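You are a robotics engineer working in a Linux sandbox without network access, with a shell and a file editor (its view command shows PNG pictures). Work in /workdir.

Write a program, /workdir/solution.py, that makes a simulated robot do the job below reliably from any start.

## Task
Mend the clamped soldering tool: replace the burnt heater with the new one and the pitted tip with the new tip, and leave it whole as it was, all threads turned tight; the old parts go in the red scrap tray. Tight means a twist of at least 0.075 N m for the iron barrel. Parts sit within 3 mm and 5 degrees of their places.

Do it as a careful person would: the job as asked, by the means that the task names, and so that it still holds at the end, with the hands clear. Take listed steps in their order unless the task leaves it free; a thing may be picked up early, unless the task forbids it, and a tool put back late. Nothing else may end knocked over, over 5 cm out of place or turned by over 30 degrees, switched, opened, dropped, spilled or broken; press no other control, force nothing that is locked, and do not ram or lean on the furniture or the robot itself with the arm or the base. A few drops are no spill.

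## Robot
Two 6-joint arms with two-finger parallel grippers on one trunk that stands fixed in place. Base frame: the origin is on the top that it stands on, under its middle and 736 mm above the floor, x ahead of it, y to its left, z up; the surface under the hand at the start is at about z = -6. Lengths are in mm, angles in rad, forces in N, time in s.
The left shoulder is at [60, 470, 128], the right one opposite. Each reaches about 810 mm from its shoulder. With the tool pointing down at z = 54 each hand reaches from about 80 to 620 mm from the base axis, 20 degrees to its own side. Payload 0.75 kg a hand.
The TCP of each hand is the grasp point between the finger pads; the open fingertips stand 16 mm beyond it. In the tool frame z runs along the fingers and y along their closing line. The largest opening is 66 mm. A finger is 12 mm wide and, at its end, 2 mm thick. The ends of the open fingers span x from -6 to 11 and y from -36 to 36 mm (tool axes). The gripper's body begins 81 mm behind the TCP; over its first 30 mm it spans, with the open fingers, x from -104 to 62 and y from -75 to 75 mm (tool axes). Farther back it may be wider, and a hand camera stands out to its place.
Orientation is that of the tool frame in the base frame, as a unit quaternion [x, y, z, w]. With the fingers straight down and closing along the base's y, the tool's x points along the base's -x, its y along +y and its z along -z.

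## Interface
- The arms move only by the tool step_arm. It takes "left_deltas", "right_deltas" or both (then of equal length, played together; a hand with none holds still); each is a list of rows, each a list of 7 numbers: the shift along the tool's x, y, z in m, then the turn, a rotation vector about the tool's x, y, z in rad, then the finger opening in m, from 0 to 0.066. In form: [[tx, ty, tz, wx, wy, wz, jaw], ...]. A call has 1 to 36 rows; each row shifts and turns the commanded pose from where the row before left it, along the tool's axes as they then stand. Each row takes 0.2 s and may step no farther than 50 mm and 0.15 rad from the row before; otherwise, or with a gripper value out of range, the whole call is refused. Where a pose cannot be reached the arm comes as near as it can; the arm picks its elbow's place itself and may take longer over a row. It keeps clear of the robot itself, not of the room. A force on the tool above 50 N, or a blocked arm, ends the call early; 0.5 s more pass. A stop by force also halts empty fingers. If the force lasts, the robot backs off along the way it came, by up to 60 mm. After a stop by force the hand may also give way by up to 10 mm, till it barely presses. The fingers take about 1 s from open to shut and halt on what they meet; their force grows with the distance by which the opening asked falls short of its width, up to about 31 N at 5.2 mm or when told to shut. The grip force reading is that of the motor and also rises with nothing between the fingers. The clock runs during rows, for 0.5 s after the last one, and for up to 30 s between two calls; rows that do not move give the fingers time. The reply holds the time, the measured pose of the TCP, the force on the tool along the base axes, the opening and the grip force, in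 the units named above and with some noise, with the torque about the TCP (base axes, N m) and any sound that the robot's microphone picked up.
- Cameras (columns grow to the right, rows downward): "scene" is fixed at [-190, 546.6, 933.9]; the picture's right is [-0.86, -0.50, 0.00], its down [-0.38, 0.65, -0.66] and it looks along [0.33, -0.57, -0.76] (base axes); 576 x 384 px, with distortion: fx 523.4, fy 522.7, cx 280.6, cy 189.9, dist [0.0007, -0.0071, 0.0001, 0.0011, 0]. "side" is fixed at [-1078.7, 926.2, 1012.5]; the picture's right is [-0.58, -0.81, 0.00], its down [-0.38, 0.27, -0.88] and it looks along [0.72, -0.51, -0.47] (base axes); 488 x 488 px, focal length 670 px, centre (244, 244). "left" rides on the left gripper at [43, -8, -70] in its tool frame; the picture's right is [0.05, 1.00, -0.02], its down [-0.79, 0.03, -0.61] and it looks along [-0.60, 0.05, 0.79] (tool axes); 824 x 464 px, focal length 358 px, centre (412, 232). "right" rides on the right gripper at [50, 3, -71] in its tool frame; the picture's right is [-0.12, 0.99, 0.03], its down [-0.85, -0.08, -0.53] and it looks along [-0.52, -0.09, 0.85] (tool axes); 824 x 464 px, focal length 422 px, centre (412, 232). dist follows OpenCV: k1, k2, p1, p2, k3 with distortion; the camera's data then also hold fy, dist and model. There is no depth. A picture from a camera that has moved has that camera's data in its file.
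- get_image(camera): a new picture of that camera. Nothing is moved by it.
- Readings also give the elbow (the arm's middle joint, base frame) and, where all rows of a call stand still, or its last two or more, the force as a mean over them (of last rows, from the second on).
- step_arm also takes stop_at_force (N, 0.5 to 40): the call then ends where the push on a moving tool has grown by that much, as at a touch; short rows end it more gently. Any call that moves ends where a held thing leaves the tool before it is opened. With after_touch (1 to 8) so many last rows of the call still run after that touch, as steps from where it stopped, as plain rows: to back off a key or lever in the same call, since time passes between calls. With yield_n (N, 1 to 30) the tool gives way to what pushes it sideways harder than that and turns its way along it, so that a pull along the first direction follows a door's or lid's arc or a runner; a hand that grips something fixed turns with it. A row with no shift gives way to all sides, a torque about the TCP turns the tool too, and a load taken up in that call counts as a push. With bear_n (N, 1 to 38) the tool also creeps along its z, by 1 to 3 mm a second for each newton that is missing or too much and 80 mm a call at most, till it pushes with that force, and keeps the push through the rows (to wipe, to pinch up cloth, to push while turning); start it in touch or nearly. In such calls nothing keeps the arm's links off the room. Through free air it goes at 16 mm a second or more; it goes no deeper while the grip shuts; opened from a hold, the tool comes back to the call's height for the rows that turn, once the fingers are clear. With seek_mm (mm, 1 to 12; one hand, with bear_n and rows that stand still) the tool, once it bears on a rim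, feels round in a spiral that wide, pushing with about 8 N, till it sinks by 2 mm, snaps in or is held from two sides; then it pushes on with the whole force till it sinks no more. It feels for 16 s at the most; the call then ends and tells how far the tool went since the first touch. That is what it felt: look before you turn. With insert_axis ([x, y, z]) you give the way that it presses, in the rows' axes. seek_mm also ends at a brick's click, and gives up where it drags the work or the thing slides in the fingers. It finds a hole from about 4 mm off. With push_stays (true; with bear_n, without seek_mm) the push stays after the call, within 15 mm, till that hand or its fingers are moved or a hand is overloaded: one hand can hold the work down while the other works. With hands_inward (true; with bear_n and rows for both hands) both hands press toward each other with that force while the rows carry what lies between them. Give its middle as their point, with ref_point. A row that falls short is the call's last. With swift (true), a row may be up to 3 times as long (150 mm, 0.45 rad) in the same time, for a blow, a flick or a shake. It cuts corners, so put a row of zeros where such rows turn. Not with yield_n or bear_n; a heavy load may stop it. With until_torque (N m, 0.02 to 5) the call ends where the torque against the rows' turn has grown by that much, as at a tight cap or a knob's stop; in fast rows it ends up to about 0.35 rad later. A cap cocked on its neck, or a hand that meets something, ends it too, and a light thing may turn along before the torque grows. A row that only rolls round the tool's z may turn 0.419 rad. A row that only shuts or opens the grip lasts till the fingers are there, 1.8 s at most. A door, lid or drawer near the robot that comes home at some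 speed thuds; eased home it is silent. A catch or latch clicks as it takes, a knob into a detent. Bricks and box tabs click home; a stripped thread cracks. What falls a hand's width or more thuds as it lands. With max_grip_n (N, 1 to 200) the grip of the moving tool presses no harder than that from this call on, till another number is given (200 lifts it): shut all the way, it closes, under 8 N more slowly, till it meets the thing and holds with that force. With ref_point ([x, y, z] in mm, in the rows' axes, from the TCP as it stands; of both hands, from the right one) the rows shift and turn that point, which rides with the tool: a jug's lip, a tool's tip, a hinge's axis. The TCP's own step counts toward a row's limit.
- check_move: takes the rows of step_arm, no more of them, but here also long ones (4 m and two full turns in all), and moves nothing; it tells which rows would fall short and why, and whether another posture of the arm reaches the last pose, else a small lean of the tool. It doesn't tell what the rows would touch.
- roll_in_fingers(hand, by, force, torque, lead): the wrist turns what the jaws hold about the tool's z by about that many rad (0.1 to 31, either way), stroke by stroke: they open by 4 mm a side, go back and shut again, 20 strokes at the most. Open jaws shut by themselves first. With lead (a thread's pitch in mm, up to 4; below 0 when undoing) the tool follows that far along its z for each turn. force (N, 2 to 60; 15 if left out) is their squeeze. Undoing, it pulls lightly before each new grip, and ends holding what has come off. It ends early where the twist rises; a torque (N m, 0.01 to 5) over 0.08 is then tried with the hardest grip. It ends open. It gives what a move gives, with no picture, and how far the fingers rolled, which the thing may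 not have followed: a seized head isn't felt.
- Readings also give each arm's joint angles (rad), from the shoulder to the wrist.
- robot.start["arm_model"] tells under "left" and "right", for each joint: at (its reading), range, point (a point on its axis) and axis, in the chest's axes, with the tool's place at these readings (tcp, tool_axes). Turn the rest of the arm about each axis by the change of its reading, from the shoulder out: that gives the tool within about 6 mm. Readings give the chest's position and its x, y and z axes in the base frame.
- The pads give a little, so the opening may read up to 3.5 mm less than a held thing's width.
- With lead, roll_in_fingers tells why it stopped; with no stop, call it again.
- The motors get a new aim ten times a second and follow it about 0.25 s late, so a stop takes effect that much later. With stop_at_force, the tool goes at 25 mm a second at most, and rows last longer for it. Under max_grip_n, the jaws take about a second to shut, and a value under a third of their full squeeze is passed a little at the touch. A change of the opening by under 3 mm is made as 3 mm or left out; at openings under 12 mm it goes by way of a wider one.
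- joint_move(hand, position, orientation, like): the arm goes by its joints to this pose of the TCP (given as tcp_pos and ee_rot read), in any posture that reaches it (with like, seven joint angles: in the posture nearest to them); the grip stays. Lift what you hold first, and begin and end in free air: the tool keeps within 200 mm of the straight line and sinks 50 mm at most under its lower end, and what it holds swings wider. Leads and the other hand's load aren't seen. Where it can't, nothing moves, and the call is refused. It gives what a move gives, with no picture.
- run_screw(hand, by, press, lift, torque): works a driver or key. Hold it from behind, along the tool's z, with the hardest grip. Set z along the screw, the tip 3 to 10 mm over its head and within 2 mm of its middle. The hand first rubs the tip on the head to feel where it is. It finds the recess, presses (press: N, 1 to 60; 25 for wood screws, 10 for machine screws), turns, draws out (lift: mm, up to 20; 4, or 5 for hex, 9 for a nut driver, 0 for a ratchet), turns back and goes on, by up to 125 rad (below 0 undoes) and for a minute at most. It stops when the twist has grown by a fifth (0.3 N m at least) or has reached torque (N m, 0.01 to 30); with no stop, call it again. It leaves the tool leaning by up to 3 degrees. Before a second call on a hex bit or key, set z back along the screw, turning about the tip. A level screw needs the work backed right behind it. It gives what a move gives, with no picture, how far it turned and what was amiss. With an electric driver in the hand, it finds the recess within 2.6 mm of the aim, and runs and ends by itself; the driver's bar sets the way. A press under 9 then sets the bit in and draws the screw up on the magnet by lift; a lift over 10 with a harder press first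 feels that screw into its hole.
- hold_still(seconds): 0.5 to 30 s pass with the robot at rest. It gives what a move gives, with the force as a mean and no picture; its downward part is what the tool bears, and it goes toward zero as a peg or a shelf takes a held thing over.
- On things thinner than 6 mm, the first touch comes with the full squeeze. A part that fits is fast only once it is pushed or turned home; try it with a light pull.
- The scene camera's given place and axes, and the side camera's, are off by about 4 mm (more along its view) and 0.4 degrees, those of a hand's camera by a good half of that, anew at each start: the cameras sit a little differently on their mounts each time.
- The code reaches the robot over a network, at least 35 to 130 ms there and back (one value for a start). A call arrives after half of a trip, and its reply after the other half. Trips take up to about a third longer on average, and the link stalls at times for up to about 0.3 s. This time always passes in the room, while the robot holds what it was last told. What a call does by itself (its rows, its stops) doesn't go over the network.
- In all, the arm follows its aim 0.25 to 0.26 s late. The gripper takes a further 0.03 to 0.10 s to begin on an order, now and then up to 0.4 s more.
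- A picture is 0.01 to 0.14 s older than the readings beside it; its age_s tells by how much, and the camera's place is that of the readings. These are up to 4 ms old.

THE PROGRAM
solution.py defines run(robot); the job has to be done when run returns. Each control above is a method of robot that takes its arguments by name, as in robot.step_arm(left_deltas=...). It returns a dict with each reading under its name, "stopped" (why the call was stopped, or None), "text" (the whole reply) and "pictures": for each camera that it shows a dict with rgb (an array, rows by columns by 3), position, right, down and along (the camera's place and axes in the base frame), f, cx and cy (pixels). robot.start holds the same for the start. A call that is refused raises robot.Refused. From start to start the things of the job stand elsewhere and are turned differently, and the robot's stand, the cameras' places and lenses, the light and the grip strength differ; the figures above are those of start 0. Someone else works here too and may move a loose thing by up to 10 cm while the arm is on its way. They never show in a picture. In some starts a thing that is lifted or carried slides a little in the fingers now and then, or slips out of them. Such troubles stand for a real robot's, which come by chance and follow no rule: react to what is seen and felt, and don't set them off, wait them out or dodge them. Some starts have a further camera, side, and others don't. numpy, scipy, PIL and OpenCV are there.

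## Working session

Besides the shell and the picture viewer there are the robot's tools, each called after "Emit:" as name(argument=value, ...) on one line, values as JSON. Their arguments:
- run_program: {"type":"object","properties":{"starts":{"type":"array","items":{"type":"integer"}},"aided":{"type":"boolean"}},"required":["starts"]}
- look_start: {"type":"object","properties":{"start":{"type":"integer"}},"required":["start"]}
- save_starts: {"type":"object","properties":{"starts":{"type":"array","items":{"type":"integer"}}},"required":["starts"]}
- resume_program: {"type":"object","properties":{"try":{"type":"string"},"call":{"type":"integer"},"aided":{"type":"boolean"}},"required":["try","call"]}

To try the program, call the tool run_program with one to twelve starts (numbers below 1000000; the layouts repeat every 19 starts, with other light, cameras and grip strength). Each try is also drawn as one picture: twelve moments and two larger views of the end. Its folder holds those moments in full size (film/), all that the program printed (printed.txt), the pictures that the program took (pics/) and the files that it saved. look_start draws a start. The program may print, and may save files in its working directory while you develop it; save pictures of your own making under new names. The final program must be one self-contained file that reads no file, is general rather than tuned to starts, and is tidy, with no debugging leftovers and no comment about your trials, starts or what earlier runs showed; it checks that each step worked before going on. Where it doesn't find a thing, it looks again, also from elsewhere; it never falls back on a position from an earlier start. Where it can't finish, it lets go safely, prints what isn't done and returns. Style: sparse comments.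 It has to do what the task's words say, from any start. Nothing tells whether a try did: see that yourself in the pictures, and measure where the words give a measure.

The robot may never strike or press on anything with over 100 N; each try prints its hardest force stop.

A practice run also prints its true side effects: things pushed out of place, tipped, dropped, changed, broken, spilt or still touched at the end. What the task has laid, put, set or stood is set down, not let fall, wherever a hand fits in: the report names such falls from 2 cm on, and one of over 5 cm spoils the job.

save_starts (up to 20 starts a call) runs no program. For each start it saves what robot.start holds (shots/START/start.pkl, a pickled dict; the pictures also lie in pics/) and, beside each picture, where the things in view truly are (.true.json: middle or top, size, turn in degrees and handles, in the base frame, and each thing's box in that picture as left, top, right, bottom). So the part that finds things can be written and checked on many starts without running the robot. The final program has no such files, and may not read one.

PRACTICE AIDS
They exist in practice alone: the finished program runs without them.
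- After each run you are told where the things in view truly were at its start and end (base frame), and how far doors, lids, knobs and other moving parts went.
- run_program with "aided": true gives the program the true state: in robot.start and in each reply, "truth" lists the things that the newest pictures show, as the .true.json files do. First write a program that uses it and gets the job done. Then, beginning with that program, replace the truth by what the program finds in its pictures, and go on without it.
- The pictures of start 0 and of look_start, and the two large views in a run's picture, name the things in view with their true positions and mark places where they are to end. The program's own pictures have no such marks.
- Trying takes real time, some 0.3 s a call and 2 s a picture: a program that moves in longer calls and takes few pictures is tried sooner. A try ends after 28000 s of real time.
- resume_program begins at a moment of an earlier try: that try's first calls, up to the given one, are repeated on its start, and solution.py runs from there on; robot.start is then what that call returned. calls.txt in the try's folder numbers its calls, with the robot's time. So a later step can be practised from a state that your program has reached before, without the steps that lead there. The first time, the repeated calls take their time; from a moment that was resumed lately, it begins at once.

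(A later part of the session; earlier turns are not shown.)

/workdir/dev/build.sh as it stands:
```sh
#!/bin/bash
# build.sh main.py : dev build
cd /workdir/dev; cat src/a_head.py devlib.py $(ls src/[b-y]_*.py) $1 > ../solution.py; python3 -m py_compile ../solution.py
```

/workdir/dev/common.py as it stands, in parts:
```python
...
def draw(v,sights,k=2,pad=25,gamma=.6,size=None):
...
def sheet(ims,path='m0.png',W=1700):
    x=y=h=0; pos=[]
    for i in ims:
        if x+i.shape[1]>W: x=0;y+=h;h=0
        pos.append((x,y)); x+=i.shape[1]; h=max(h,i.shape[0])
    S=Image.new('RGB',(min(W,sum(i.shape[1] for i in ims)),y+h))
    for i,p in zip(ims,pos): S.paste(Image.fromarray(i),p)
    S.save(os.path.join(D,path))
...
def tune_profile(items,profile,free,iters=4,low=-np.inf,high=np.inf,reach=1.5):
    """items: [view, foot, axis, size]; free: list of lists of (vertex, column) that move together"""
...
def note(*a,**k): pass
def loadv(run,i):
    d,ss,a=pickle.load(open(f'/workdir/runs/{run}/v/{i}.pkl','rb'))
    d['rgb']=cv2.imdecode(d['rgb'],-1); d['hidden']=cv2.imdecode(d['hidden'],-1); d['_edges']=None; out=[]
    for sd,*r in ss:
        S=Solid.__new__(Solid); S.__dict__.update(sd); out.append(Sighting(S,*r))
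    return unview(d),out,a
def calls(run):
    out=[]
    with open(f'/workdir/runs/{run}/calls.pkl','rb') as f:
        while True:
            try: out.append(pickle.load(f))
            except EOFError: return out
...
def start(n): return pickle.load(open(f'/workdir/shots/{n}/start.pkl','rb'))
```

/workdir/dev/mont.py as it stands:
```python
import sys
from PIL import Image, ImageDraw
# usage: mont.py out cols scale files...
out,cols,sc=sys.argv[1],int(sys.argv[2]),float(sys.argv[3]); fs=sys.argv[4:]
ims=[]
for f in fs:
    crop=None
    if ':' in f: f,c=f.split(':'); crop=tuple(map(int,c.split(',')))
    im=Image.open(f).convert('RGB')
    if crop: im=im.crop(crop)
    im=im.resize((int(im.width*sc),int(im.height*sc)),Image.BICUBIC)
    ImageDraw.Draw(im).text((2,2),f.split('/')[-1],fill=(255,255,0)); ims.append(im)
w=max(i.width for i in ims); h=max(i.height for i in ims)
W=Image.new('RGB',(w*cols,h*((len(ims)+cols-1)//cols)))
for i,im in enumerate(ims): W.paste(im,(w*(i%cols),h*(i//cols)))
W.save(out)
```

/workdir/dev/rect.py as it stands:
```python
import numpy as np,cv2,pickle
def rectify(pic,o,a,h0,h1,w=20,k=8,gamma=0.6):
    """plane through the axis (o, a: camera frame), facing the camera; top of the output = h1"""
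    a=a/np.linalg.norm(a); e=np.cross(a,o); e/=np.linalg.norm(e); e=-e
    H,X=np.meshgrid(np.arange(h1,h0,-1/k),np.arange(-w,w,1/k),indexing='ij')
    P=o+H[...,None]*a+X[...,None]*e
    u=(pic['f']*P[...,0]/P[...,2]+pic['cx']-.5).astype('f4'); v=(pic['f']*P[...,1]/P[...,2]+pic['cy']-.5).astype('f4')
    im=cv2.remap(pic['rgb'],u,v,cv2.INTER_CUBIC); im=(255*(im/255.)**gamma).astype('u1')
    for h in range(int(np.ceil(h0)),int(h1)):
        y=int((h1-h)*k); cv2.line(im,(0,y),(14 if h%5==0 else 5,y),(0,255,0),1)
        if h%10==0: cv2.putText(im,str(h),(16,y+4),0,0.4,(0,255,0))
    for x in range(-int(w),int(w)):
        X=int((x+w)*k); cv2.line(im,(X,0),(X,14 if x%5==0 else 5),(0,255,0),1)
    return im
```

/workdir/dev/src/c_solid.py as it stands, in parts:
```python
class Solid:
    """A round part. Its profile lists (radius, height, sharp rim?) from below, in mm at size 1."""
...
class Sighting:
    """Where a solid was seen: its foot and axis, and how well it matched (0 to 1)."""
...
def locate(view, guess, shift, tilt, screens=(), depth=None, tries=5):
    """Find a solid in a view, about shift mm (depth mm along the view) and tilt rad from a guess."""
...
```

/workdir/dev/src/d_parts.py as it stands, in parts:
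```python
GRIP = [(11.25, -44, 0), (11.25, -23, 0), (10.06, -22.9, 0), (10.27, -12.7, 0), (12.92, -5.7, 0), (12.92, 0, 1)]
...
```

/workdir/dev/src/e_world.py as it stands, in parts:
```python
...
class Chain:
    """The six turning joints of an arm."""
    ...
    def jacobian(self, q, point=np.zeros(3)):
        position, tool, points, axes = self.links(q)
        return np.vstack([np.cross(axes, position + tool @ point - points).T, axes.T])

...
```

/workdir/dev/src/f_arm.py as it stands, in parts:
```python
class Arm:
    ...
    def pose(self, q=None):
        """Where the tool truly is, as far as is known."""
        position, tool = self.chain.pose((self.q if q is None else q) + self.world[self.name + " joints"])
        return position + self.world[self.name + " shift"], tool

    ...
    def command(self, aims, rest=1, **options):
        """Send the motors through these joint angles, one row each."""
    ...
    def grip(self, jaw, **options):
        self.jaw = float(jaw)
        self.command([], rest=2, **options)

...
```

```bash
cd /workdir/runs; grep ' K ' 007_start0/log.txt | cut -d' ' -f3- | tr -s ' ' | cut -c1-190; grep -v ' K ' 007_start8/log.txt | tail -4 | cut -c1-250;  grep ' K ' 007_start8/log.txt | tail -14| cut -d' ' -f3- | tr -s ' ' | cut -c1-190
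```

```text
K 0 1 [ 17.43 -4.99 4.6 24.16 -3.39 -13.83] [ 3.97 -0.01 0.41 1.31 0.38 -0.06] [ 8.9 -0.5 0. 0.16 0.41 -0.06] [ 12.57 4.99 -4.6 -24.16 3.39 13.83] 
K 0 2 [ 41.74 -6.34 6.06 35.81 -4.98 -14.94] [ 7.02 0.46 -1.24 2.6 -1.08 -0.17] [13.6 -9.6 0. 0.27 0.4 -0.17] [ 18.26 6.34 -6.06 -35.81 4.98 14.94] 
K 0 1 [ 12.02 -6.07 5.99 35.79 -5.22 -10.28] [ 3.7 0.32 -0.71 1.72 -0.71 -0.13] [ 7. -5.4 0.3 -0.01 -0.13 -0.13] [ 17.98 6.07 -5.99 -35.79 5.22 10.28] 
K 0 0 [-6.07 -4.97 4.34 11.21 -3.44 -6.2 ] [ 0.1 -0.64 -0.24 0.39 0.1 -0.01] [ 0.4 0.8 -1.2 -0.15 -0.32 -0.01] [ 6.07 4.97 -4.34 -11.21 3.44 6.2 ] 
K 0 -1 [-27.07 -5.37 5.06 -7.37 -4.92 -2.79] [-3.26 -0.99 -1.1 -1.1 -0.13 0.04] [-7.5 -0.2 -3.1 0.21 -0.36 0.02] [-2.93 5.37 -5.06 7.37 4.92 2.79] 
K 0 -2 [-47.43 -5.2 4.98 -27.51 -5.13 -1.4 ] [-6.18 0.14 -0.07 -2.54 -0.29 0.05] [-13.4 3.1 0.7 -0.23 -0.14 0.06] [-12.57 5.2 -4.98 27.51 5.13 1.4 ] 
K 0 -1 [-21.17 -5.65 5.65 -20.21 -5.45 -8.61] [-3.11 1.63 0.56 -1.79 -0.57 0.02] [-7.1 -0.1 3.9 -0.09 0.42 0.04] [-8.83 5.65 -5.65 20.21 5.45 8.61] 
K 0 0 [ 0.45 -6.1 6.3 -2.9 -6.09 -8.51] [ 0.06 -0.04 -0.84 -0.39 -0.79 -0.11] [-0.7 -2.8 0.1 -0.12 0.43 -0.09] [-0.45 6.1 -6.3 2.9 6.09 8.51] 
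K 1 1 [-0.1 14.99 4.38 -1.67 -3.66 -9.09] [-0.29 2.6 0.75 -0.45 -0.98 -0.1 ] [-1.6 -3.3 6.1 -0.22 0.3 -0.08] [ 0.1 5.01 -4.38 1.67 3.66 9.09] 
K 1 2 [-0.75 31.92 8.35 0.28 -8.66 -5.66] [ 0.2 5.66 0.69 -0.08 -2.24 -0.09] [ -2.6 -12.4 10.8 0.28 0.01 -0.1 ] [ 0.75 8.08 -8.35 -0.28 8.66 5.66] 
K 1 1 [ -1.67 11.13 9.57 1.88 -10.28 -6.77] [-0.07 4.77 3.41 -0.23 -0.02 -0.05] [ 0. 1.1 11.4 -0.23 0.13 -0.04] [ 1.67 8.87 -9.57 -1.88 10.28 6.77] 
K 1 0 [ -1.68 -8.84 9.86 1.88 -10.6 -6.78] [ 0.05 2.38 1.79 -0.14 0.04 -0.06] [ 0.2 0.9 5.8 -0.13 0.12 -0.05] [ 1.68 8.84 -9.86 -1.88 10.6 6.78] 
K 1 -1 [ -2.6 -29.62 11.08 3.47 -12.21 -7.89] [ 0.51 0.14 2.17 -0.09 1.49 0.05] [ 3.1 7.9 1.6 -0.11 0.33 0.06] [ 2.6 9.62 -11.08 -3.47 12.21 7.89] 
K 1 -2 [ -2.6 -49.6 11.37 3.47 -12.53 -7.9 ] [ 0.6 -2.29 1.8 0.02 2.45 -0.01] [ 4.3 12.8 -3.2 -0.18 0.27 0. ] [ 2.6 9.6 -11.37 -3.47 12.53 7.9 ] 
K 1 -1 [ -2.45 -27.63 8.1 3.11 -8.43 -7.6 ] [ 0.3 0.16 2.5 -0.11 1.61 0.05] [ 3. 9.4 2.2 -0.3 0.3 0.07] [ 2.45 7.63 -8.1 -3.11 8.43 7.6 ] 
K 1 0 [-2.45 -7.63 8.1 3.11 -8.43 -7.6 ] [ 0.31 1.34 0.97 -0.12 -0.05 -0.05] [ 0.7 0.3 3.4 -0.1 0.24 -0.04] [ 2.45 7.63 -8.1 -3.11 8.43 7.6 ] 
K 2 1 [-3.36 -3.09 21.06 5.23 0.07 -8.47] [ 0.29 4.88 6.15 -0.25 2.04 -0.01] [ 3.2 11. 12.8 -0.22 0.3 0.01] [ 3.36 3.09 -1.06 -5.23 -0.07 8.47] 
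K 2 2 [-3.55 2.32 32.99 5.76 9.91 -8.47] [ 0.26 5.68 8.82 -0.13 3.82 -0.1 ] [ 4.7 18.9 15.1 -0.14 0.03 -0.09] [ 3.55 -2.32 7.01 -5.76 -9.91 8.47] 
K 2 1 [-3.48 2.66 12.49 5.71 10.06 -7.15] [ 0.24 0.72 1.1 0.05 0.78 -0. ] [ 0.9 1.7 0.9 0.4 -0.07 -0.02] [ 3.48 -2.66 7.51 -5.71 -10.06 7.15] 
K 2 0 [-3.48 2.69 -7.22 5.71 9.74 -7.16] [-0.07 -1.98 -2.17 -0.02 -0.43 -0.02] [-1. -3.4 -5.5 0.3 -0.04 -0.03] [ 3.48 -2.69 7.22 -5.71 -9.74 7.16] 
K 2 -1 [ -3.49 -5.06 -15.67 5.55 -4.05 -7.51] [ 0.08 -1.8 -3.91 0.02 -1.97 -0.07] [ -2.4 -10.5 -5.6 0.2 0.01 -0.08] [ 3.49 5.06 -4.33 -5.55 4.05 7.51] 
K 2 -2 [ -3.8 -11.46 -26.11 6.64 -15.6 -9.43] [ 0. -5.92 -10.78 0.17 -5.18 -0.04] [ -6.1 -26.3 -16.6 0.23 -0.01 -0.05] [ 3.8 11.46 -13.89 -6.64 15.6 9.43] 
K 2 -1 [ -3.8 -11.46 -6.11 6.64 -15.6 -9.43] [-0.07 -3.43 -5.35 -0.03 -2.4 -0.14] [ -3.1 -11.5 -8.9 -0.01 0.05 -0.14] [ 3.8 11.46 -13.89 -6.64 15.6 9.43] 
K 2 0 [-3.66 -7.07 7. 5.94 -7.5 -9.02] [-0.06 1.78 1.12 -0.05 -0.1 -0.01] [-0.2 -0.2 4.1 -0.06 0. -0.01] [ 3.66 7.07 -7. -5.94 7.5 9.02] 
K 3 1 [ 3.21 -6.69 6.65 31.41 -6.67 -6.85] [ 1.58 0.42 0.33 1.25 -0.1 0.08] [ 3.7 -0.5 1.4 -0.31 -0.46 0.08] [-3.21 6.69 -6.65 8.59 6.67 6.85] 
K 3 2 [15.46 -7.74 8.07 45.65 -7.99 -5.25] [3.42 2.22 2. 2.17 0.29 0.03] [ 8. 0.1 5.6 -0.35 -0.66 0.04] [-15.46 7.74 -8.07 34.35 7.99 5.25] 
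K 3 1 [11.25 -6.85 6.84 14.1 -6.29 -7.3 ] [ 2.44 3.46 3.55 0.77 0.78 -0.08] [ 6.3 3.6 8.9 -0.23 0.19 -0.06] [-11.25 6.85 -6.84 25.9 6.29 7.3 ] 
K 3 0 [-0.26 -7.05 6.77 -1.31 -6.8 -9.36] [ 0. 1.18 1.5 -0.49 0.38 -0.1 ] [ 0.5 3. 3.5 -0.13 0.45 -0.08] [ 0.26 7.05 -6.77 1.31 6.8 9.36] 
K 3 -1 [-10.33 -7.91 7.9 -19.62 -8.57 -8.53] [-2.13 1.62 2.4 -1.53 0.83 -0.13] [-3.7 6.5 4.8 -0.15 0.53 -0.12] [ 10.33 7.91 -7.9 -20.38 8.57 8.53] 
K 3 -2 [-20.99 -6.19 4.9 -36.68 -7.41 -6.77] [-3.43 2.14 1.32 -2.33 0.02 -0.11] [-7.9 1.1 4.4 0.31 0.69 -0.1 ] [ 20.99 6.19 -4.9 -43.32 7.41 6.77] 
K 3 -1 [-17.44 -4.2 1.89 -4.26 -3.01 -4.1 ] [-2.29 2.41 3.18 -0.94 1.05 -0.04] [-3.7 7.4 6.6 -0.26 -0.07 -0.04] [ 17.44 4.2 -1.89 -35.74 3.01 4.1 ] 
K 3 0 [-5.29 -4.86 2.82 9.94 -3.69 -2.48] [-0.59 0.76 1.38 -0.13 0.51 0.02] [-0.4 3.9 2.6 -0.26 -0.09 0.03] [ 5.29 4.86 -2.82 -9.94 3.69 2.48] 
K 4 1 [-4.13 -6.73 5.88 7.47 31.92 -1.2 ] [-0.26 -1.5 2.17 0.05 2.93 0. ] [ 2. 11.6 -3.5 0.53 -0.33 -0.02] [ 4.13 6.73 -5.88 -7.47 8.08 1.2 ] 
K 4 2 [-2.35 -8.76 10.99 6.22 34.32 2.7 ] [ 0.04 -0.29 4.16 -0.07 3.81 0.08] [ 3.9 16. -0.1 0.52 -0.07 0.06] [ 2.35 8.76 -10.99 -6.22 45.68 -2.7 ] 
K 4 1 [-2.9 -7.66 9.09 7.42 -3.27 2.13] [0.22 3.3 4.46 0.05 1.49 0.11] [ 2.8 8.8 9.2 -0.29 0.08 0.12] [ 2.9 7.66 -9.09 -7.42 43.27 -2.13] 
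K 4 0 [ -1.64 -2.85 2.01 5.11 -34.16 0.97] [-0.42 4.55 0.62 -0.07 -2.31 0.13] [-2.6 -8.6 10.5 -0.48 0.03 0.15] [ 1.64 2.85 -2.01 -5.11 34.16 -0.97] 
K 4 -1 [ -2.32 1.62 -4.48 7.21 -66.17 1.89] [ 0.26 5.44 -3.04 0.23 -5.82 0.1 ] [ -4.8 -24.9 11.4 -0.72 0.15 0.13] [ 2.32 -1.62 4.48 -7.21 26.17 -1.89] 
K 4 -2 [ -1.94 3.52 -7.26 6.85 -102.5 2.39] [-0.3 6.08 -5.11 -0.08 -8.76 0.08] [ -7.8 -32.5 15. -1.98 0.55 0.16] [ 1.94 -3.52 7.26 -6.85 22.5 -2.39] 
K 4 -1 [ -2.72 4.72 -8.99 8.06 -60.36 1.57] [-0.26 5.71 -3.01 -0.1 -5.92 0.09] [ -6.1 -25.2 11.9 -0.68 0.23 0.12] [ 2.72 -4.72 8.99 -8.06 20.36 -1.57] 
K 4 0 [ -1.81 2.59 -5.93 5.59 -24.46 1. ] [-0.15 -2.05 -6.89 0.09 -4.11 0.14] [ -4.9 -21.2 -7.5 0.24 0.01 0.13] [ 1.81 -2.59 5.93 -5.59 24.46 -1. ] 
K 5 1 [ -2.06 2.5 -5.47 5.53 -24.62 40.75] [ 0.01 -0.07 -4.39 0.36 -3.42 0.56] [ -2.5 -16.8 -1.9 -0.02 0.04 0.56] [ 2.06 -2.5 5.47 -5.53 24.62 9.25] 
K 5 2 [ -5.11 1.87 -5.21 7.23 -29.77 24.65] [-0.8 -0.43 -6.59 0.04 -4.8 0.44] [ -6.3 -24. -4. 0.15 -0.08 0.43] [ 5.11 -1.87 5.21 -7.23 29.77 75.35] 
K 5 1 [ -5.49 2.77 -6.5 8.57 -27.98 -18.59] [-0.51 1.1 -4.89 -0.21 -4.46 -0.15] [ -6.3 -21. 0.4 -0.09 0. -0.15] [ 5.49 -2.77 6.5 -8.57 27.98 68.59] 
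K 5 0 [ -4.74 2.09 -5.49 8.98 -29.31 -15.09] [-0.23 2.53 -3.67 -0.01 -4.09 -0.13] [ -5.5 -20.5 3.2 0.12 -0.14 -0.13] [ 4.74 -2.09 5.49 -8.98 29.31 15.09] 
K 5 -1 [ -4.46 2.96 -6.73 10.56 -28.21 -18.03] [-0.02 2.53 -3.25 0.01 -3.86 -0.15] [ -4.7 -18.8 3.7 0. -0.05 -0.15] [ 4.46 -2.96 6.73 -10.56 28.21 -31.97] 
K 5 -2 [ -4.23 3.53 -7.52 12.13 -27.2 -19.49] [ 0.56 1.19 -3.48 0.26 -3.6 -0.14] [ -2.7 -16.1 1.8 -0.35 0.05 -0.13] [ 4.23 -3.53 7.52 -12.13 27.2 -80.51] 
K 5 -1 [ -3.91 2.38 -5.88 10.81 -28.97 9.64] [ 0.25 0.97 -4.49 0.37 -3.9 0.13] [ -3.7 -20. -0.3 0.13 -0.14 0.13] [ 3.91 -2.38 5.88 -10.81 28.97 -59.64] 
K 5 0 [ -3.55 3.21 -7.17 7.58 -27.94 6.24] [-0.16 0.19 -5.56 0.16 -4.31 0.11] [ -5.1 -21.8 -2.3 0.14 -0.1 0.11] [ 3.55 -3.21 7.17 -7.58 27.94 -6.24] 
#29 32s open 24.1 [  3.7  -12.     3.3    0.24   0.11   0.02] [0.31 0.22 0.32] 
#30 32s sight right iron 0.71 [-0.24 -0.89  0.3 ] [-0.24 -0.98] [0.35 0.68 1.74] 1.002  [v11]
#31 32s sight left iron 0.76 [-0.19  0.07  0.22] [ 0.18 -0.25] [0.54 1.   0.91] 1.003  [v12]
#65 80s   >> step_arm stopped in row 3 (left hand): the held thing left the tool; the commanded pose is now the measured one ['stopped in row 3 (left hand): the held thing left the tool; the commanded pose is now the measured one'] 
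K 2 0 [ -3.5 -4.65 -15.26 8.43 4.29 -6.87] [-0.3 -2.01 -3.58 -0.1 -1.6 0.04] [-3.1 9.2 -6.2 -0.34 -0.09 -0.04] [ 3.5 4.65 15.26 -8.43 -4.29 6.87] 
K 2 -1 [ -3.12 -10.44 -26.06 7.9 -6.32 -5.33] [ 0.09 -1.56 -5.3 0.04 -3.37 0.04] [-4.4 17.2 -5.7 -0.18 -0.01 -0.04] [ 3.12 10.44 6.06 -7.9 6.32 5.33] 
K 2 -2 [ -3.37 -10.47 -29.77 8.95 -8.19 -6.9 ] [-0.18 -5.48 -7.67 -0.08 -3.51 0.02] [ -4.7 15.9 -13.5 0.13 0.08 -0.02] [ 3.37 10.47 -10.23 -8.95 8.19 6.9 ] 
K 2 -1 [ -3.37 -10.47 -9.77 8.95 -8.19 -6.9 ] [ 0.39 -1.47 -1.56 0.13 -0.64 -0.02] [ 0.2 2.3 -3. 0.18 0.09 0.02] [ 3.37 10.47 -10.23 -8.95 8.19 6.9 ] 
K 2 0 [-3.22 -5.79 3.01 8.24 -0.04 -6.67] [-0.47 4.16 4.97 -0.26 1.65 -0.02] [ 1.5 -9.5 10.8 0.29 0.1 0.02] [ 3.22 5.79 -3.01 -8.24 0.04 6.67] 
K 3 1 [ 4.91 -3.05 -1.78 30.5 5.33 -2.16] [1.96 0.77 2.12 1.2 1.19 0.1 ] [ 6.1 -5.4 2.9 0.28 -0.27 -0.1 ] [-4.91 3.05 1.78 9.5 -5.33 2.16] 
K 3 2 [18.93 -2.46 -3.83 40.21 6.62 1.61] [3.78 2.29 4.08 1.95 2.02 0.05] [10.8 -8. 6.6 0.29 -0.36 -0.05] [-18.93 2.46 3.83 39.79 -6.62 -1.61] 
K 3 1 [11.5 -1.68 -4.86 16. 7.86 -2.07] [ 2.43 -0.17 1.31 0.91 1.1 0.03] [ 6.7 -4.2 0.5 0.04 0.15 -0.04] [-11.5 1.68 4.86 24. -7.86 2.07] 
K 3 0 [-0.3 -1.08 -5.97 1.88 9.12 -7.8 ] [-0.14 -1.17 -0.82 -0.33 0.15 -0.08] [-0.6 0.4 -3.2 -0.33 0.16 0.08] [ 0.3 1.08 5.97 -1.88 -9.12 7.8 ] 
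K 3 -1 [-11.74 -1.63 -5.07 -13.56 7.54 -7.55] [-1.96 1.74 2.93 -1.21 1.37 -0.09] [-2.3 -8.4 5. 0.07 0.37 0.08] [ 11.74 1.63 5.07 -26.44 -7.54 7.55] 
K 3 -2 [-23.01 -2.3 -3.7 -28.94 5.3 -11.45] [-3.53 0.71 0.98 -2. 0.61 -0.09] [-7.1 -3.6 1.2 -0.36 0.38 0.07] [ 23.01 2.3 3.7 -51.06 -5.3 11.45] 
K 3 -1 [-17.52 -1.4 -5.21 -0.67 7.53 -6.7 ] [-2.04 -0.37 -0.06 -0.85 0.21 -0.09] [-4.3 -1.8 -0.9 -0.06 -0.1 0.09] [ 17.52 1.4 5.21 -39.33 -7.53 6.7 ] 
K 3 0 [-5.82 -1.14 -6.12 13.49 7.96 -3.86] [ 0.32 -1.4 -1.7 0.34 -0.47 0.04] [-0.2 3.6 -4. -0.2 -0.25 -0.03] [ 5.82 1.14 6.12 -13.49 -7.96 3.86] 
K 4 1 [-2.54 -2.7 -2.56 7.17 28.02 -0.4 ] [ 0.16 -2.33 -0.1 0.13 1.54 -0.03] [ 1.6 -4.9 -5.6 -0.48 -0.21 0.04] [ 2.54 2.7 2.56 -7.17 11.98 0.4 ] 
```

```bash
cd /workdir/dev; cat > t10.py <<'E'
import re,numpy as np
np.set_printoptions(precision=3,suppress=True,linewidth=200)
for r in ('007_start0','007_start8'):
    A=[[np.array(x.split(),float) for x in re.findall(r'\[([^\]]*)\]',l)] for l in open(f'../runs/{r}/log.txt') if ' K ' in l]
    A=np.array(A)
    for j in range(6):
        p=np.polyfit(A[:,0,j]/1000,A[:,1,j],1); print(r,j,p,np.std(A[:,1,j]-np.polyval(p,A[:,0,j]/1000)))
E
python3 t10.py; ls ../runs/002_start0/pics | grep png | tr '\n' ' '; sed -n '/^def run/,$p' ../runs/002_start0/solution.py | head -40
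```

```text
007_start0 0 [159.666   0.539] 0.44537454370623225
007_start0 1 [101.034   1.617] 2.2499398898203347
007_start0 2 [353.15   -1.399] 1.534325669446824
007_start0 3 [62.696 -0.39 ] 0.2191726825058147
007_start0 4 [105.512   0.3  ] 1.4117733626557667
007_start0 5 [12.731  0.06 ] 0.048863830368261224
007_start8 0 [151.472   0.367] 0.4162363896955029
007_start8 1 [101.886   0.632] 1.7885197202107845
007_start8 2 [377.661   2.706] 1.2927803707613676
007_start8 3 [62.212 -0.509] 0.24062226372885184
007_start8 4 [128.702  -0.616] 1.3872390079807155
007_start8 5 [12.59   0.064] 0.03857405219133231
000_left.png 000_right.png 000_scene.png 000_side.png 008_right.png 010_right.png 085_right.png 088_right.png 091_right.png 093_right.png 094_scene.png 097_left.png 100_left.png 102_left.png 104_left.png 107_left.png 109_left.png 111_left.png def run(robot):
    print(os.getcwd(), [a for a in dir(robot) if not a.startswith('_')])
    L=Arm(robot,'left'); R=Arm(robot,'right')
    iron=np.array([164,-38,0.])
    o=R.go(hold=2); print(o['text']); print(o.keys())
    R.go(hold=2); R.go(hold=2)
    R.go([200,-150,330],frame([0,0,-1],[0,-1,0]))
    R.go(hold=2); R.go(hold=2)
    o=snap(robot,'right'); print(o['text'],o.keys())
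    R.go(iron+[0,0,290]); snap(robot,'right')
    for i in range(8): R.go(R.cp+[1,0,0])
    for i in range(12): R.go(R.cp+[-1,0,0])
    for i in range(8): R.go(R.cp+[0,1,0])
    for i in range(12): R.go(R.cp+[0,-1,0])
    for i in range(12): R.go(R.cp+[0,0,1])
    for i in range(12): R.go(R.cp+[0,0,-1])
    snap(robot,'right')
    d=unit([104,432,0])
    R.go(iron-d*80+[0,0,320])
    R.go(iron-d*80+[0,0,260],frame(d,[0,0,-1])); snap(robot,'right')
    R.go(iron-d*30+[0,0,220]); snap(robot,'right')
    R.go(iron-d*30+[0,0,180]); snap(robot,'right'); snap(robot,'scene')
    L.go([200,330,330],frame([0,0,-1],[-1,0.5,0]))
    L.go([200,150,300],frame([0.4,0.1,-1],[-1,-0.25,0])); snap(robot,'left')
    L.go([280,200,250]); snap(robot,'left')
    L.go([300,100,250]); snap(robot,'left')
    L.go([270,80,160]); snap(robot,'left')
    L.go([109,210,160],frame([0,0,-1],[0,1,0])); snap(robot,'left')
    L.go([109,210,115]); snap(robot,'left')
    L.go([68,155,110]); snap(robot,'left')
```

```bash
cd /workdir/dev; sed -n '1,/o.sight(.iron., WHOLE); a.sight/p' x1.py > x2.py; cat >> x2.py <<'E'
    q0 = a.q + a.slack; q1 = a.q; K = np.array([155, 120, 300, 62, 105, 12.6]); note('slack', a.slack * 1000, a.friction * 1000)
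    J = a.chain.jacobian(a.q); J[:3] /= 1000
    for F in (0, 4, 8, 12, 16, 20, 24, 12, 0, -4, -8, -12, -16, -20, -24, 0):
        if a.command([q0 + J[2] * F / K], rest=3): break
        note('K', F, 1000 * (a.aimed - a.q)[[1,2,4]], (-J.T @ a.wrench)[[1,2,4]], a.wrench, 1000 * (a.q - q1)[[1,2,4]], a.pose()[0] - p)
        if abs(a.pose()[0][2] - p[2]) > 8: a.command([q0]); break
    a.grip(50)
E
./build.sh x2.py; cat > t11.py <<'E'
from common import *
s=start(0); ch=Chain(s['arm_model']['right'],np.array(s['chest position']))
for n,k,kw,o,aims in calls('006_start0'):
    if 58<=n<=74:
        q=np.array(o['right_joint angles'])[Chain.JOINTS]; print(n,1000*(aims['right']-q),o['right_ft_force'],o['right_tcp_pos'],o['right_opening'])
E
python3 t11.py
```

```text
58 [-3.82 -7.79  6.38  4.44 -0.41  1.74] [0.8, 0.7, 0.8] [159.2, -36.6, 173.2] 39.7
59 [ -2.09 -10.76   5.44   6.58  -9.06  -3.26] [-0.5, -0.7, -0.7] [159.5, -35.0, 173.2] 39.7
60 [ -2.09 -10.76   5.44   7.58  -7.06  -5.26] [-0.3, -4.1, 4.7] [159.8, -34.7, 173.2] 24.3
61 [ -4.09  -8.76   7.44   7.58  -9.06 -17.26] [-1.8, -4.5, 3.9] [158.6, -34.5, 173.8] 24.3
62 [ -3.55 -34.05 -12.63   5.36  11.08  -0.92] [-1.7, -5.5, -26.2] [158.6, -34.4, 174.1] 24.0
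64 [ -4.09 -15.76  17.44   7.58 -21.06 -10.26] [1.1, 5.8, 8.8] [158.7, -34.4, 174.0] 24.0
65 [ -4.09 -15.76  10.44   7.58  -9.06  -8.26] [2.0, 6.6, 3.3] [158.9, -33.2, 172.6] 40.0
66 [ -4.09 -15.76   1.44   7.58  -0.06   1.74] [1.0, 3.2, 0.1] [159.2, -33.7, 170.0] 40.0
67 [ -5.08 -30.69   4.66   6.91   4.74  -0.68] [3.1, 8.8, 0.2] [158.7, -34.6, 170.8] 40.0
68 [ -5.13 -29.06   3.52   6.17  -2.01  -3.94] [1.4, 10.0, 1.2] [159.8, -35.2, 172.8] 40.0
69 [ -5.13 -26.06   2.52   6.17   0.99  -3.94] [0.2, 3.1, -1.0] [159.7, -35.0, 173.7] 24.0
70 [ -5.13 -26.06   3.52   3.17   0.99 -16.94] [-0.1, 4.5, 1.2] [158.6, -34.6, 174.4] 24.0
71 [ -2.87 -37.82  -9.7    6.92   8.7    0.26] [-2.2, -7.3, -25.5] [158.5, -34.5, 174.6] 24.0
73 [ -5.13 -24.06   3.52   3.17   0.99  -4.94] [2.0, 11.9, 2.8] [158.5, -34.6, 174.4] 24.0
74 [ -4.13 -24.06   2.52   5.17   0.99  -3.94] [2.7, 7.0, 0.3] [159.7, -35.0, 174.3] 40.0
```

Emit:
run_program(starts=[0,8], aided=true)

```text
start 0: the program ran to its end; ended at 64 s after 52 calls; force stops 0; side effects: the hand isn't clear of iron barrel; picture: runs/008_start0/film.png
truly, at the start (base frame, mm): new tip middle [68.0, 155.0, 39.0], turned -178.0 degrees; new heater middle [109.0, 210.0, 42.0], turned -128.0 degrees; iron barrel middle [164.0, -38.0, 183.0], turned -92.0 degrees; red scrap tray top [108.0, -256.0, -2.0], turned -92.0 degrees; unplugged cord middle [247.0, -245.0, -1.0]; red scrap tray middle [108.0, -256.0, 6.0], turned -92.0 degrees; soldering iron leaflet middle [441.0, 190.0, 137.0], turned -76.0 degrees; loose mains plug middle [384.0, -443.0, 2.0], turned -65.0 degrees
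truly, at the end (base frame, mm): new tip middle [68.0, 155.0, 39.0], turned -178.0 degrees; new heater middle [109.0, 210.0, 42.0], turned -128.0 degrees; iron barrel middle [164.0, -38.0, 183.0], turned -91.0 degrees; pitted tip middle [164.0, -38.0, 214.0], turned -92.0 degrees; red scrap tray top [108.0, -256.0, -2.0], turned -92.0 degrees; spares block middle [84.0, 192.0, 11.0], turned -128.0 degrees; unplugged cord middle [247.0, -245.0, -1.0]; red scrap tray middle [108.0, -256.0, 6.0], turned -92.0 degrees; soldering iron leaflet middle [441.0, 190.0, 137.0], turned -76.0 degrees

start 8: the program ran to its end; ended at 66 s after 57 calls; force stops 0; side effects: the hand isn't clear of iron barrel; picture: runs/008_start8/film.png
truly, at the start (base frame, mm): new tip middle [251.0, 127.0, 41.0], turned 136.0 degrees; new heater middle [252.0, 191.0, 43.0], turned -110.0 degrees; iron barrel middle [184.0, 27.0, 185.0], turned -89.0 degrees; pitted tip middle [184.0, 27.0, 217.0], turned -89.0 degrees; red scrap tray top [137.0, -193.0, -1.0], turned -89.0 degrees; spares block middle [233.0, 166.0, 12.0], turned -110.0 degrees; unplugged cord middle [294.0, -168.0, 0.0]; soldering iron leaflet middle [479.0, 43.0, 119.0], turned -71.0 degrees; red scrap tray middle [137.0, -193.0, 6.0], turned -89.0 degrees; loose mains plug middle [384.0, -403.0, 3.0], turned -90.0 degrees
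truly, at the end (base frame, mm): new tip middle [251.0, 127.0, 41.0], turned 136.0 degrees; new heater middle [252.0, 191.0, 43.0], turned -110.0 degrees; iron barrel middle [184.0, 27.0, 185.0], turned -89.0 degrees; pitted tip middle [184.0, 27.0, 217.0], turned -89.0 degrees; red scrap tray top [137.0, -193.0, -1.0], turned -89.0 degrees; red scrap tray middle [137.0, -193.0, 6.0], turned -89.0 degrees; spares block middle [233.0, 166.0, 12.0], turned -110.0 degrees; unplugged cord middle [294.0, -168.0, 0.0]; soldering iron leaflet middle [479.0, 43.0, 119.0], turned -71.0 degrees; loose mains plug middle [384.0, -403.0, 3.0], turned -90.0 degrees
```

```bash
cd /workdir/runs; for r in 008*; do grep -E ' K |slack|>>' $r/log.txt | cut -d' ' -f3- | tr -s ' ' | cut -c1-190; done
```

```text
slack [-4.76 -8.04 0.08 6.69 0.85 -6.24] [ 2.2 15.71 5.85 1.4 3.82 1.98] 
K 0 [-8.58 2.48 -3.46] [ 0.75 0.27 -0.15] [-1.3 -0.7 1.5 0. -0.16 -0.12] [ 0.54 -2.4 4.31] [-0.28 -0.06 -0.96] 
K 4 [-23.08 -2.05 -3.08] [-2.13 -1.9 -0.2 ] [ 0. -2.1 -5.5 0.28 0.16 0. ] [ 0.16 -1.93 3.73] [-0.37 -0.05 -0.93] 
K 8 [-37.92 -5.82 -3.61] [-5.31 -4.29 -0.45] [ -0.5 -2.8 -12.6 0.22 0.1 -0.01] [ 0.13 -2.21 4.05] [-0.37 -0.05 -0.83] 
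K 12 [-53.06 -9.14 -4.22] [-5.32 -1.09 1.72] [ 3. 9.8 -10.3 -0.24 0.16 -0.03] [ 0.4 -2.95 4.45] [-0.37 0.05 -0.73] 
K 16 [-67.5 -13.83 -4.22] [-8.85 -5.48 0.48] [ 1.6 1.6 -20.1 0.23 0.09 -0.11] [-0.02 -2.32 4.25] [-0.46 -0.04 -0.73] 
K 20 [-82.38 -17.54 -4.82] [-9.67 -4.87 1.17] [ 2.2 6.5 -20.8 -0.05 0.17 -0.08] [-0.02 -2.67 4.64] [-0.46 -0.04 -0.63] 
K 24 [-97.64 -21.03 -5.16] [-10.21 -5.13 1.15] [ 1.6 7.2 -21.7 -0.2 0.03 0. ] [ 0.37 -3.24 4.77] [-0.37 0.05 -0.63] 
K 12 [-52.72 -9.65 -4.06] [-8.84 -6.59 -0.42] [ -1. -2.2 -20.4 0.17 0.03 -0.16] [ 0.06 -2.45 4.29] [-0.37 -0.05 -0.73] 
K 0 [-8.22 2.36 -3.17] [ 0.45 -0.15 -0.31] [-0.9 -1.7 0.7 0.06 0.01 -0.08] [ 0.17 -2.28 4.02] [-0.27 -0.05 -0.83] 
K -4 [ 6.33 6.48 -3.17] [ 1.19 -0.13 -0.59] [-2.7 -3.3 1.9 0.16 -0.06 -0.13] [ 0.5 -2.34 4.23] [-0.28 -0.06 -0.96] 
K -8 [21.21 10.53 -2.97] [6.8 5.09 0.34] [-1.4 2.3 15.7 -0.15 -0.1 -0.09] [ 0.49 -2.34 4.23] [-0.28 -0.06 -0.96] 
K -12 [36.05 14.3 -2.44] [ 7.03 3.19 -1.12] [-2.9 -5.8 15. 0.05 -0.04 -0.05] [ 0.53 -2.05 3.91] [-0.28 -0.06 -1.06] 
K -16 [48.87 21.1 -5.68] [ 9. 3.97 -1.38] [-3.7 -8.1 18.7 0.26 -0.06 -0.08] [ 2.58 -4.8 7.35] [-0.18 -0.06 -1.14] 
K -20 [63.74 25.16 -5.47] [11.45 6.01 -1.12] [-3.2 -6.7 24.5 0.19 -0.06 -0.12] [ 2.58 -4.8 7.35] [-0.18 -0.06 -1.14] 
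K -24 [78.58 28.93 -4.94] [14.97 9.2 -0.8 ] [-2.1 -3.2 33.8 -0.28 -0.01 -0.13] [ 2.61 -4.51 7.03] [-0.18 -0.06 -1.24] 
K 0 [-11.33 6.67 -8.76] [ 0.22 -2.3 -1.79] [-3.2 -9.2 -0.8 0.15 0. -0.12] [ 3.29 -6.59 9.61] [-0.27 -0.05 -0.92] 
slack [ -3.7 -11.69 2.05 7.61 -1.69 -4.17] [ 1.22 18.37 8.18 2.02 6.14 4.33] 
K 0 [-9.41 -2.45 2.97] [-0.43 -0.02 0.33] [-0.1 -0.9 -1.2 -0.18 0.03 -0.03] [-2.28 4.5 -4.67] [ 0.38 -0.2 -2.66] 
K 4 [-24.79 -6.47 2.9 ] [-1.43 0.1 0.85] [ 1.3 -4. -2.7 -0.01 -0.04 0.06] [-2.28 4.5 -4.67] [ 0.38 -0.2 -2.66] 
K 8 [-40.26 -10.34 2.77] [-3.38 -0.88 1.09] [ 1.5 -5.2 -6.8 0. -0.07 0. ] [-2.18 4.35 -4.61] [ 0.48 -0.2 -2.66] 
K 12 [-55.62 -14.06 2.37] [-6.43 -3.47 0.69] [ 0.3 -2.8 -14. -0.12 -0.17 0.05] [-2.2 4.04 -4.29] [ 0.48 -0.2 -2.56] 
K 16 [-71. -18.08 2.29] [-8.24 -3.78 1.41] [ 0.9 -6.3 -17.6 -0.19 0.01 0.02] [-2.2 4.04 -4.29] [ 0.48 -0.2 -2.56] 
K 20 [-86.57 -18.8 -0.88] [-8.97 -4.49 1.25] [ 2.1 -4.9 -19.4 -0.24 -0.02 0.05] [-2. 0.73 -1.19] [ 0.48 -0.3 -1.66] 
K 24 [-102.32 -20.57 -2.82] [-9.5 -3.63 2.14] [ 2.7 -10.1 -19.7 -0.08 -0.05 0.01] [-1.62 -1.51 0.68] [ 0.58 -0.4 -1.16] 
K 12 [-56.11 -8.97 -2.22] [-5.13 0.11 2.67] [ 3.6 -14. -9.2 0.21 -0.03 0.02] [-1.71 -1.05 0.3 ] [ 0.48 -0.4 -1.26] 
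K 0 [-7.82 -0.57 2.31] [2.29 3.38 1.41] [ 2. -7.7 6.2 0.17 0.09 -0.03] [-3.87 2.62 -4. ] [ 0.38 -0.4 -1.37] 
K -4 [7.65 3.3 2.44] [2.9 2.73 0.74] [ 0.6 -3.3 6.5 -0.08 0.07 -0.04] [-3.97 2.77 -4.06] [ 0.28 -0.4 -1.37] 
K -8 [23. 6.7 3.17] [7.34 6.23 0.99] [ 1.5 -6.1 17.2 0.3 0.03 0.02] [-3.94 3.39 -4.71] [ 0.28 -0.4 -1.57] 
K -12 [33.59 11.41 1.36] [ 6.17 3.45 -0.39] [-1.2 2.3 12.9 -0.06 -0.14 0.02] [ 0.84 2.71 -2.83] [ 0.28 -0.39 -3.56] 
K -16 [48.95 15.12 1.76] [ 8.98 5.53 -0.21] [-0.5 1.4 19.2 -0.05 -0.01 -0.02] [ 0.86 3.02 -3.15] [ 0.28 -0.39 -3.66] 
K -20 [64.4 18.69 2.21] [11.75 7.2 -0.3 ] [-0.6 2. 25.1 -0.07 -0.01 0.01] [ 0.78 3.47 -3.53] [ 0.18 -0.39 -3.76] 
K -24 [80.03 22.01 3.12] [13.79 8.73 -0.34] [-0.3 0.8 30.3 0.21 0.11 -0.02] [ 0.53 4.17 -4.36] [ 0.18 -0.4 -3.85] 
K 0 [-12.03 -1.76 2.1 ] [-1.19 -0.94 -0. ] [ 0. 1. -3.1 -0.19 -0.05 0.02] [ 0.33 3.81 -3.79] [ 0.38 -0.29 -3.65] 
```

```bash
cd /workdir/dev; P=../runs/002_start0/pics; python3 mont.py m0.png 2 1 $P/107_left.png $P/109_left.png $P/102_left.png $P/104_left.png || rm m0.png
```

```text
(no output)
```

View /workdir/dev/m0.png

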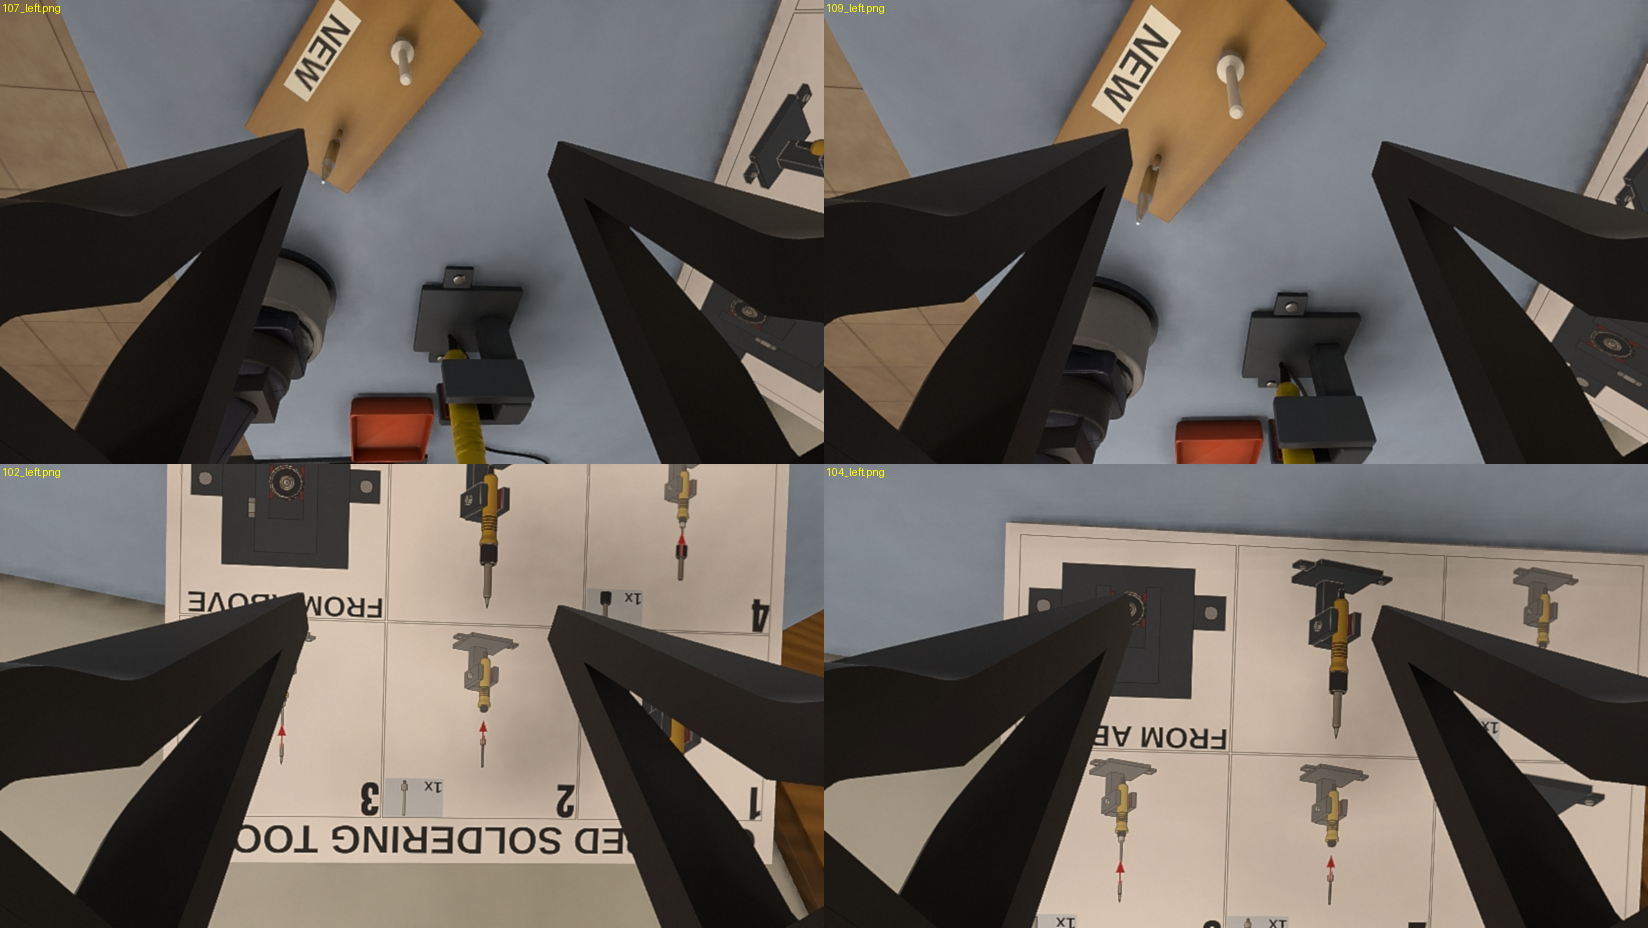

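```bash
cd /workdir/dev; cat > t12.py <<'E'
from common import *
P=GRIP+[(8.2,0,0),(8.2,9,0),(6.8,10.4,0),(5.65,10.4,1),(5.65,21,1),(2.0,22.6,0),(2.0,46.7,0),(3.2,46.7,1),(3.2,75,0),(2.65,76.2,0),(2.6,81.5,0),(0.44,94.4,1)]
items=[]
for i in (22,23,24,20):
    v,ss,t=loadv('006_start0',i); s=ss[0]
    f=locate(v,Sighting(Solid(P),s.foot,s.axis,1.0),2,.02); print(f.match,f.foot,f.axis)
    items.append([v,f.foot,f.axis,1.0])
n=len(GRIP)
free=[[(n,0),(n+1,0)],[(n+1,1)],[(n+2,0)],[(n+2,1),(n+3,1)],[(n+3,0),(n+4,0)],[(n+4,1)],[(n+5,0),(n+6,0)],[(n+6,1),(n+7,1)],[(n+7,0),(n+8,0)],[(n+8,1),(n+9,1)],[(n+9,0)],[(n+10,0)],[(n+10,1)],[(n+11,0)],[(4,0),(5,0)],[(4,1)],[(3,0),(2,0)],[(3,1)],[(0,0),(1,0)]]
P=tune_profile(items[:3],P,free,6)
sheet([draw(v,[Sighting(Solid(P),f,a,s)],size=(420,900)) for v,f,a,s in items[:3]])
E
python3 t12.py || rm m0.png
```

```text
0.7741157107518203 [163.22 -36.6  144.27] [-0.    0.01  1.  ]
0.7668159119655263 [163.18 -36.93 145.5 ] [-0.01  0.02  1.  ]
0.7562108872709781 [164.81 -38.48 143.63] [-0.    0.01  1.  ]
0.7092713259417712 [164.88 -39.46 142.72] [ 0. -0.  1.]
0.766 
0.801 
0.806 
0.805 
0.805 
0.806 [(11.25, -44.0, 0), (11.25, -23.0, 0), (10.01, -22.9, 0), (10.22, -12.9, 0), (13.08, -5.36, 0), (13.08, 0.0, 1), (8.38, 0.0, 0), (8.38, 9.0, 0), (6.8, 10.67, 0), (5.77, 10.67, 1), (5.77, 21.51, 1), (2.11, 22.6, 0), (2.11, 47.0, 0), (3.38, 47.0, 1), (3.38, 75.0, 0), (2.52, 76.2, 0), (2.52, 83.04, 0), (0.44, 94.4, 1)]
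```

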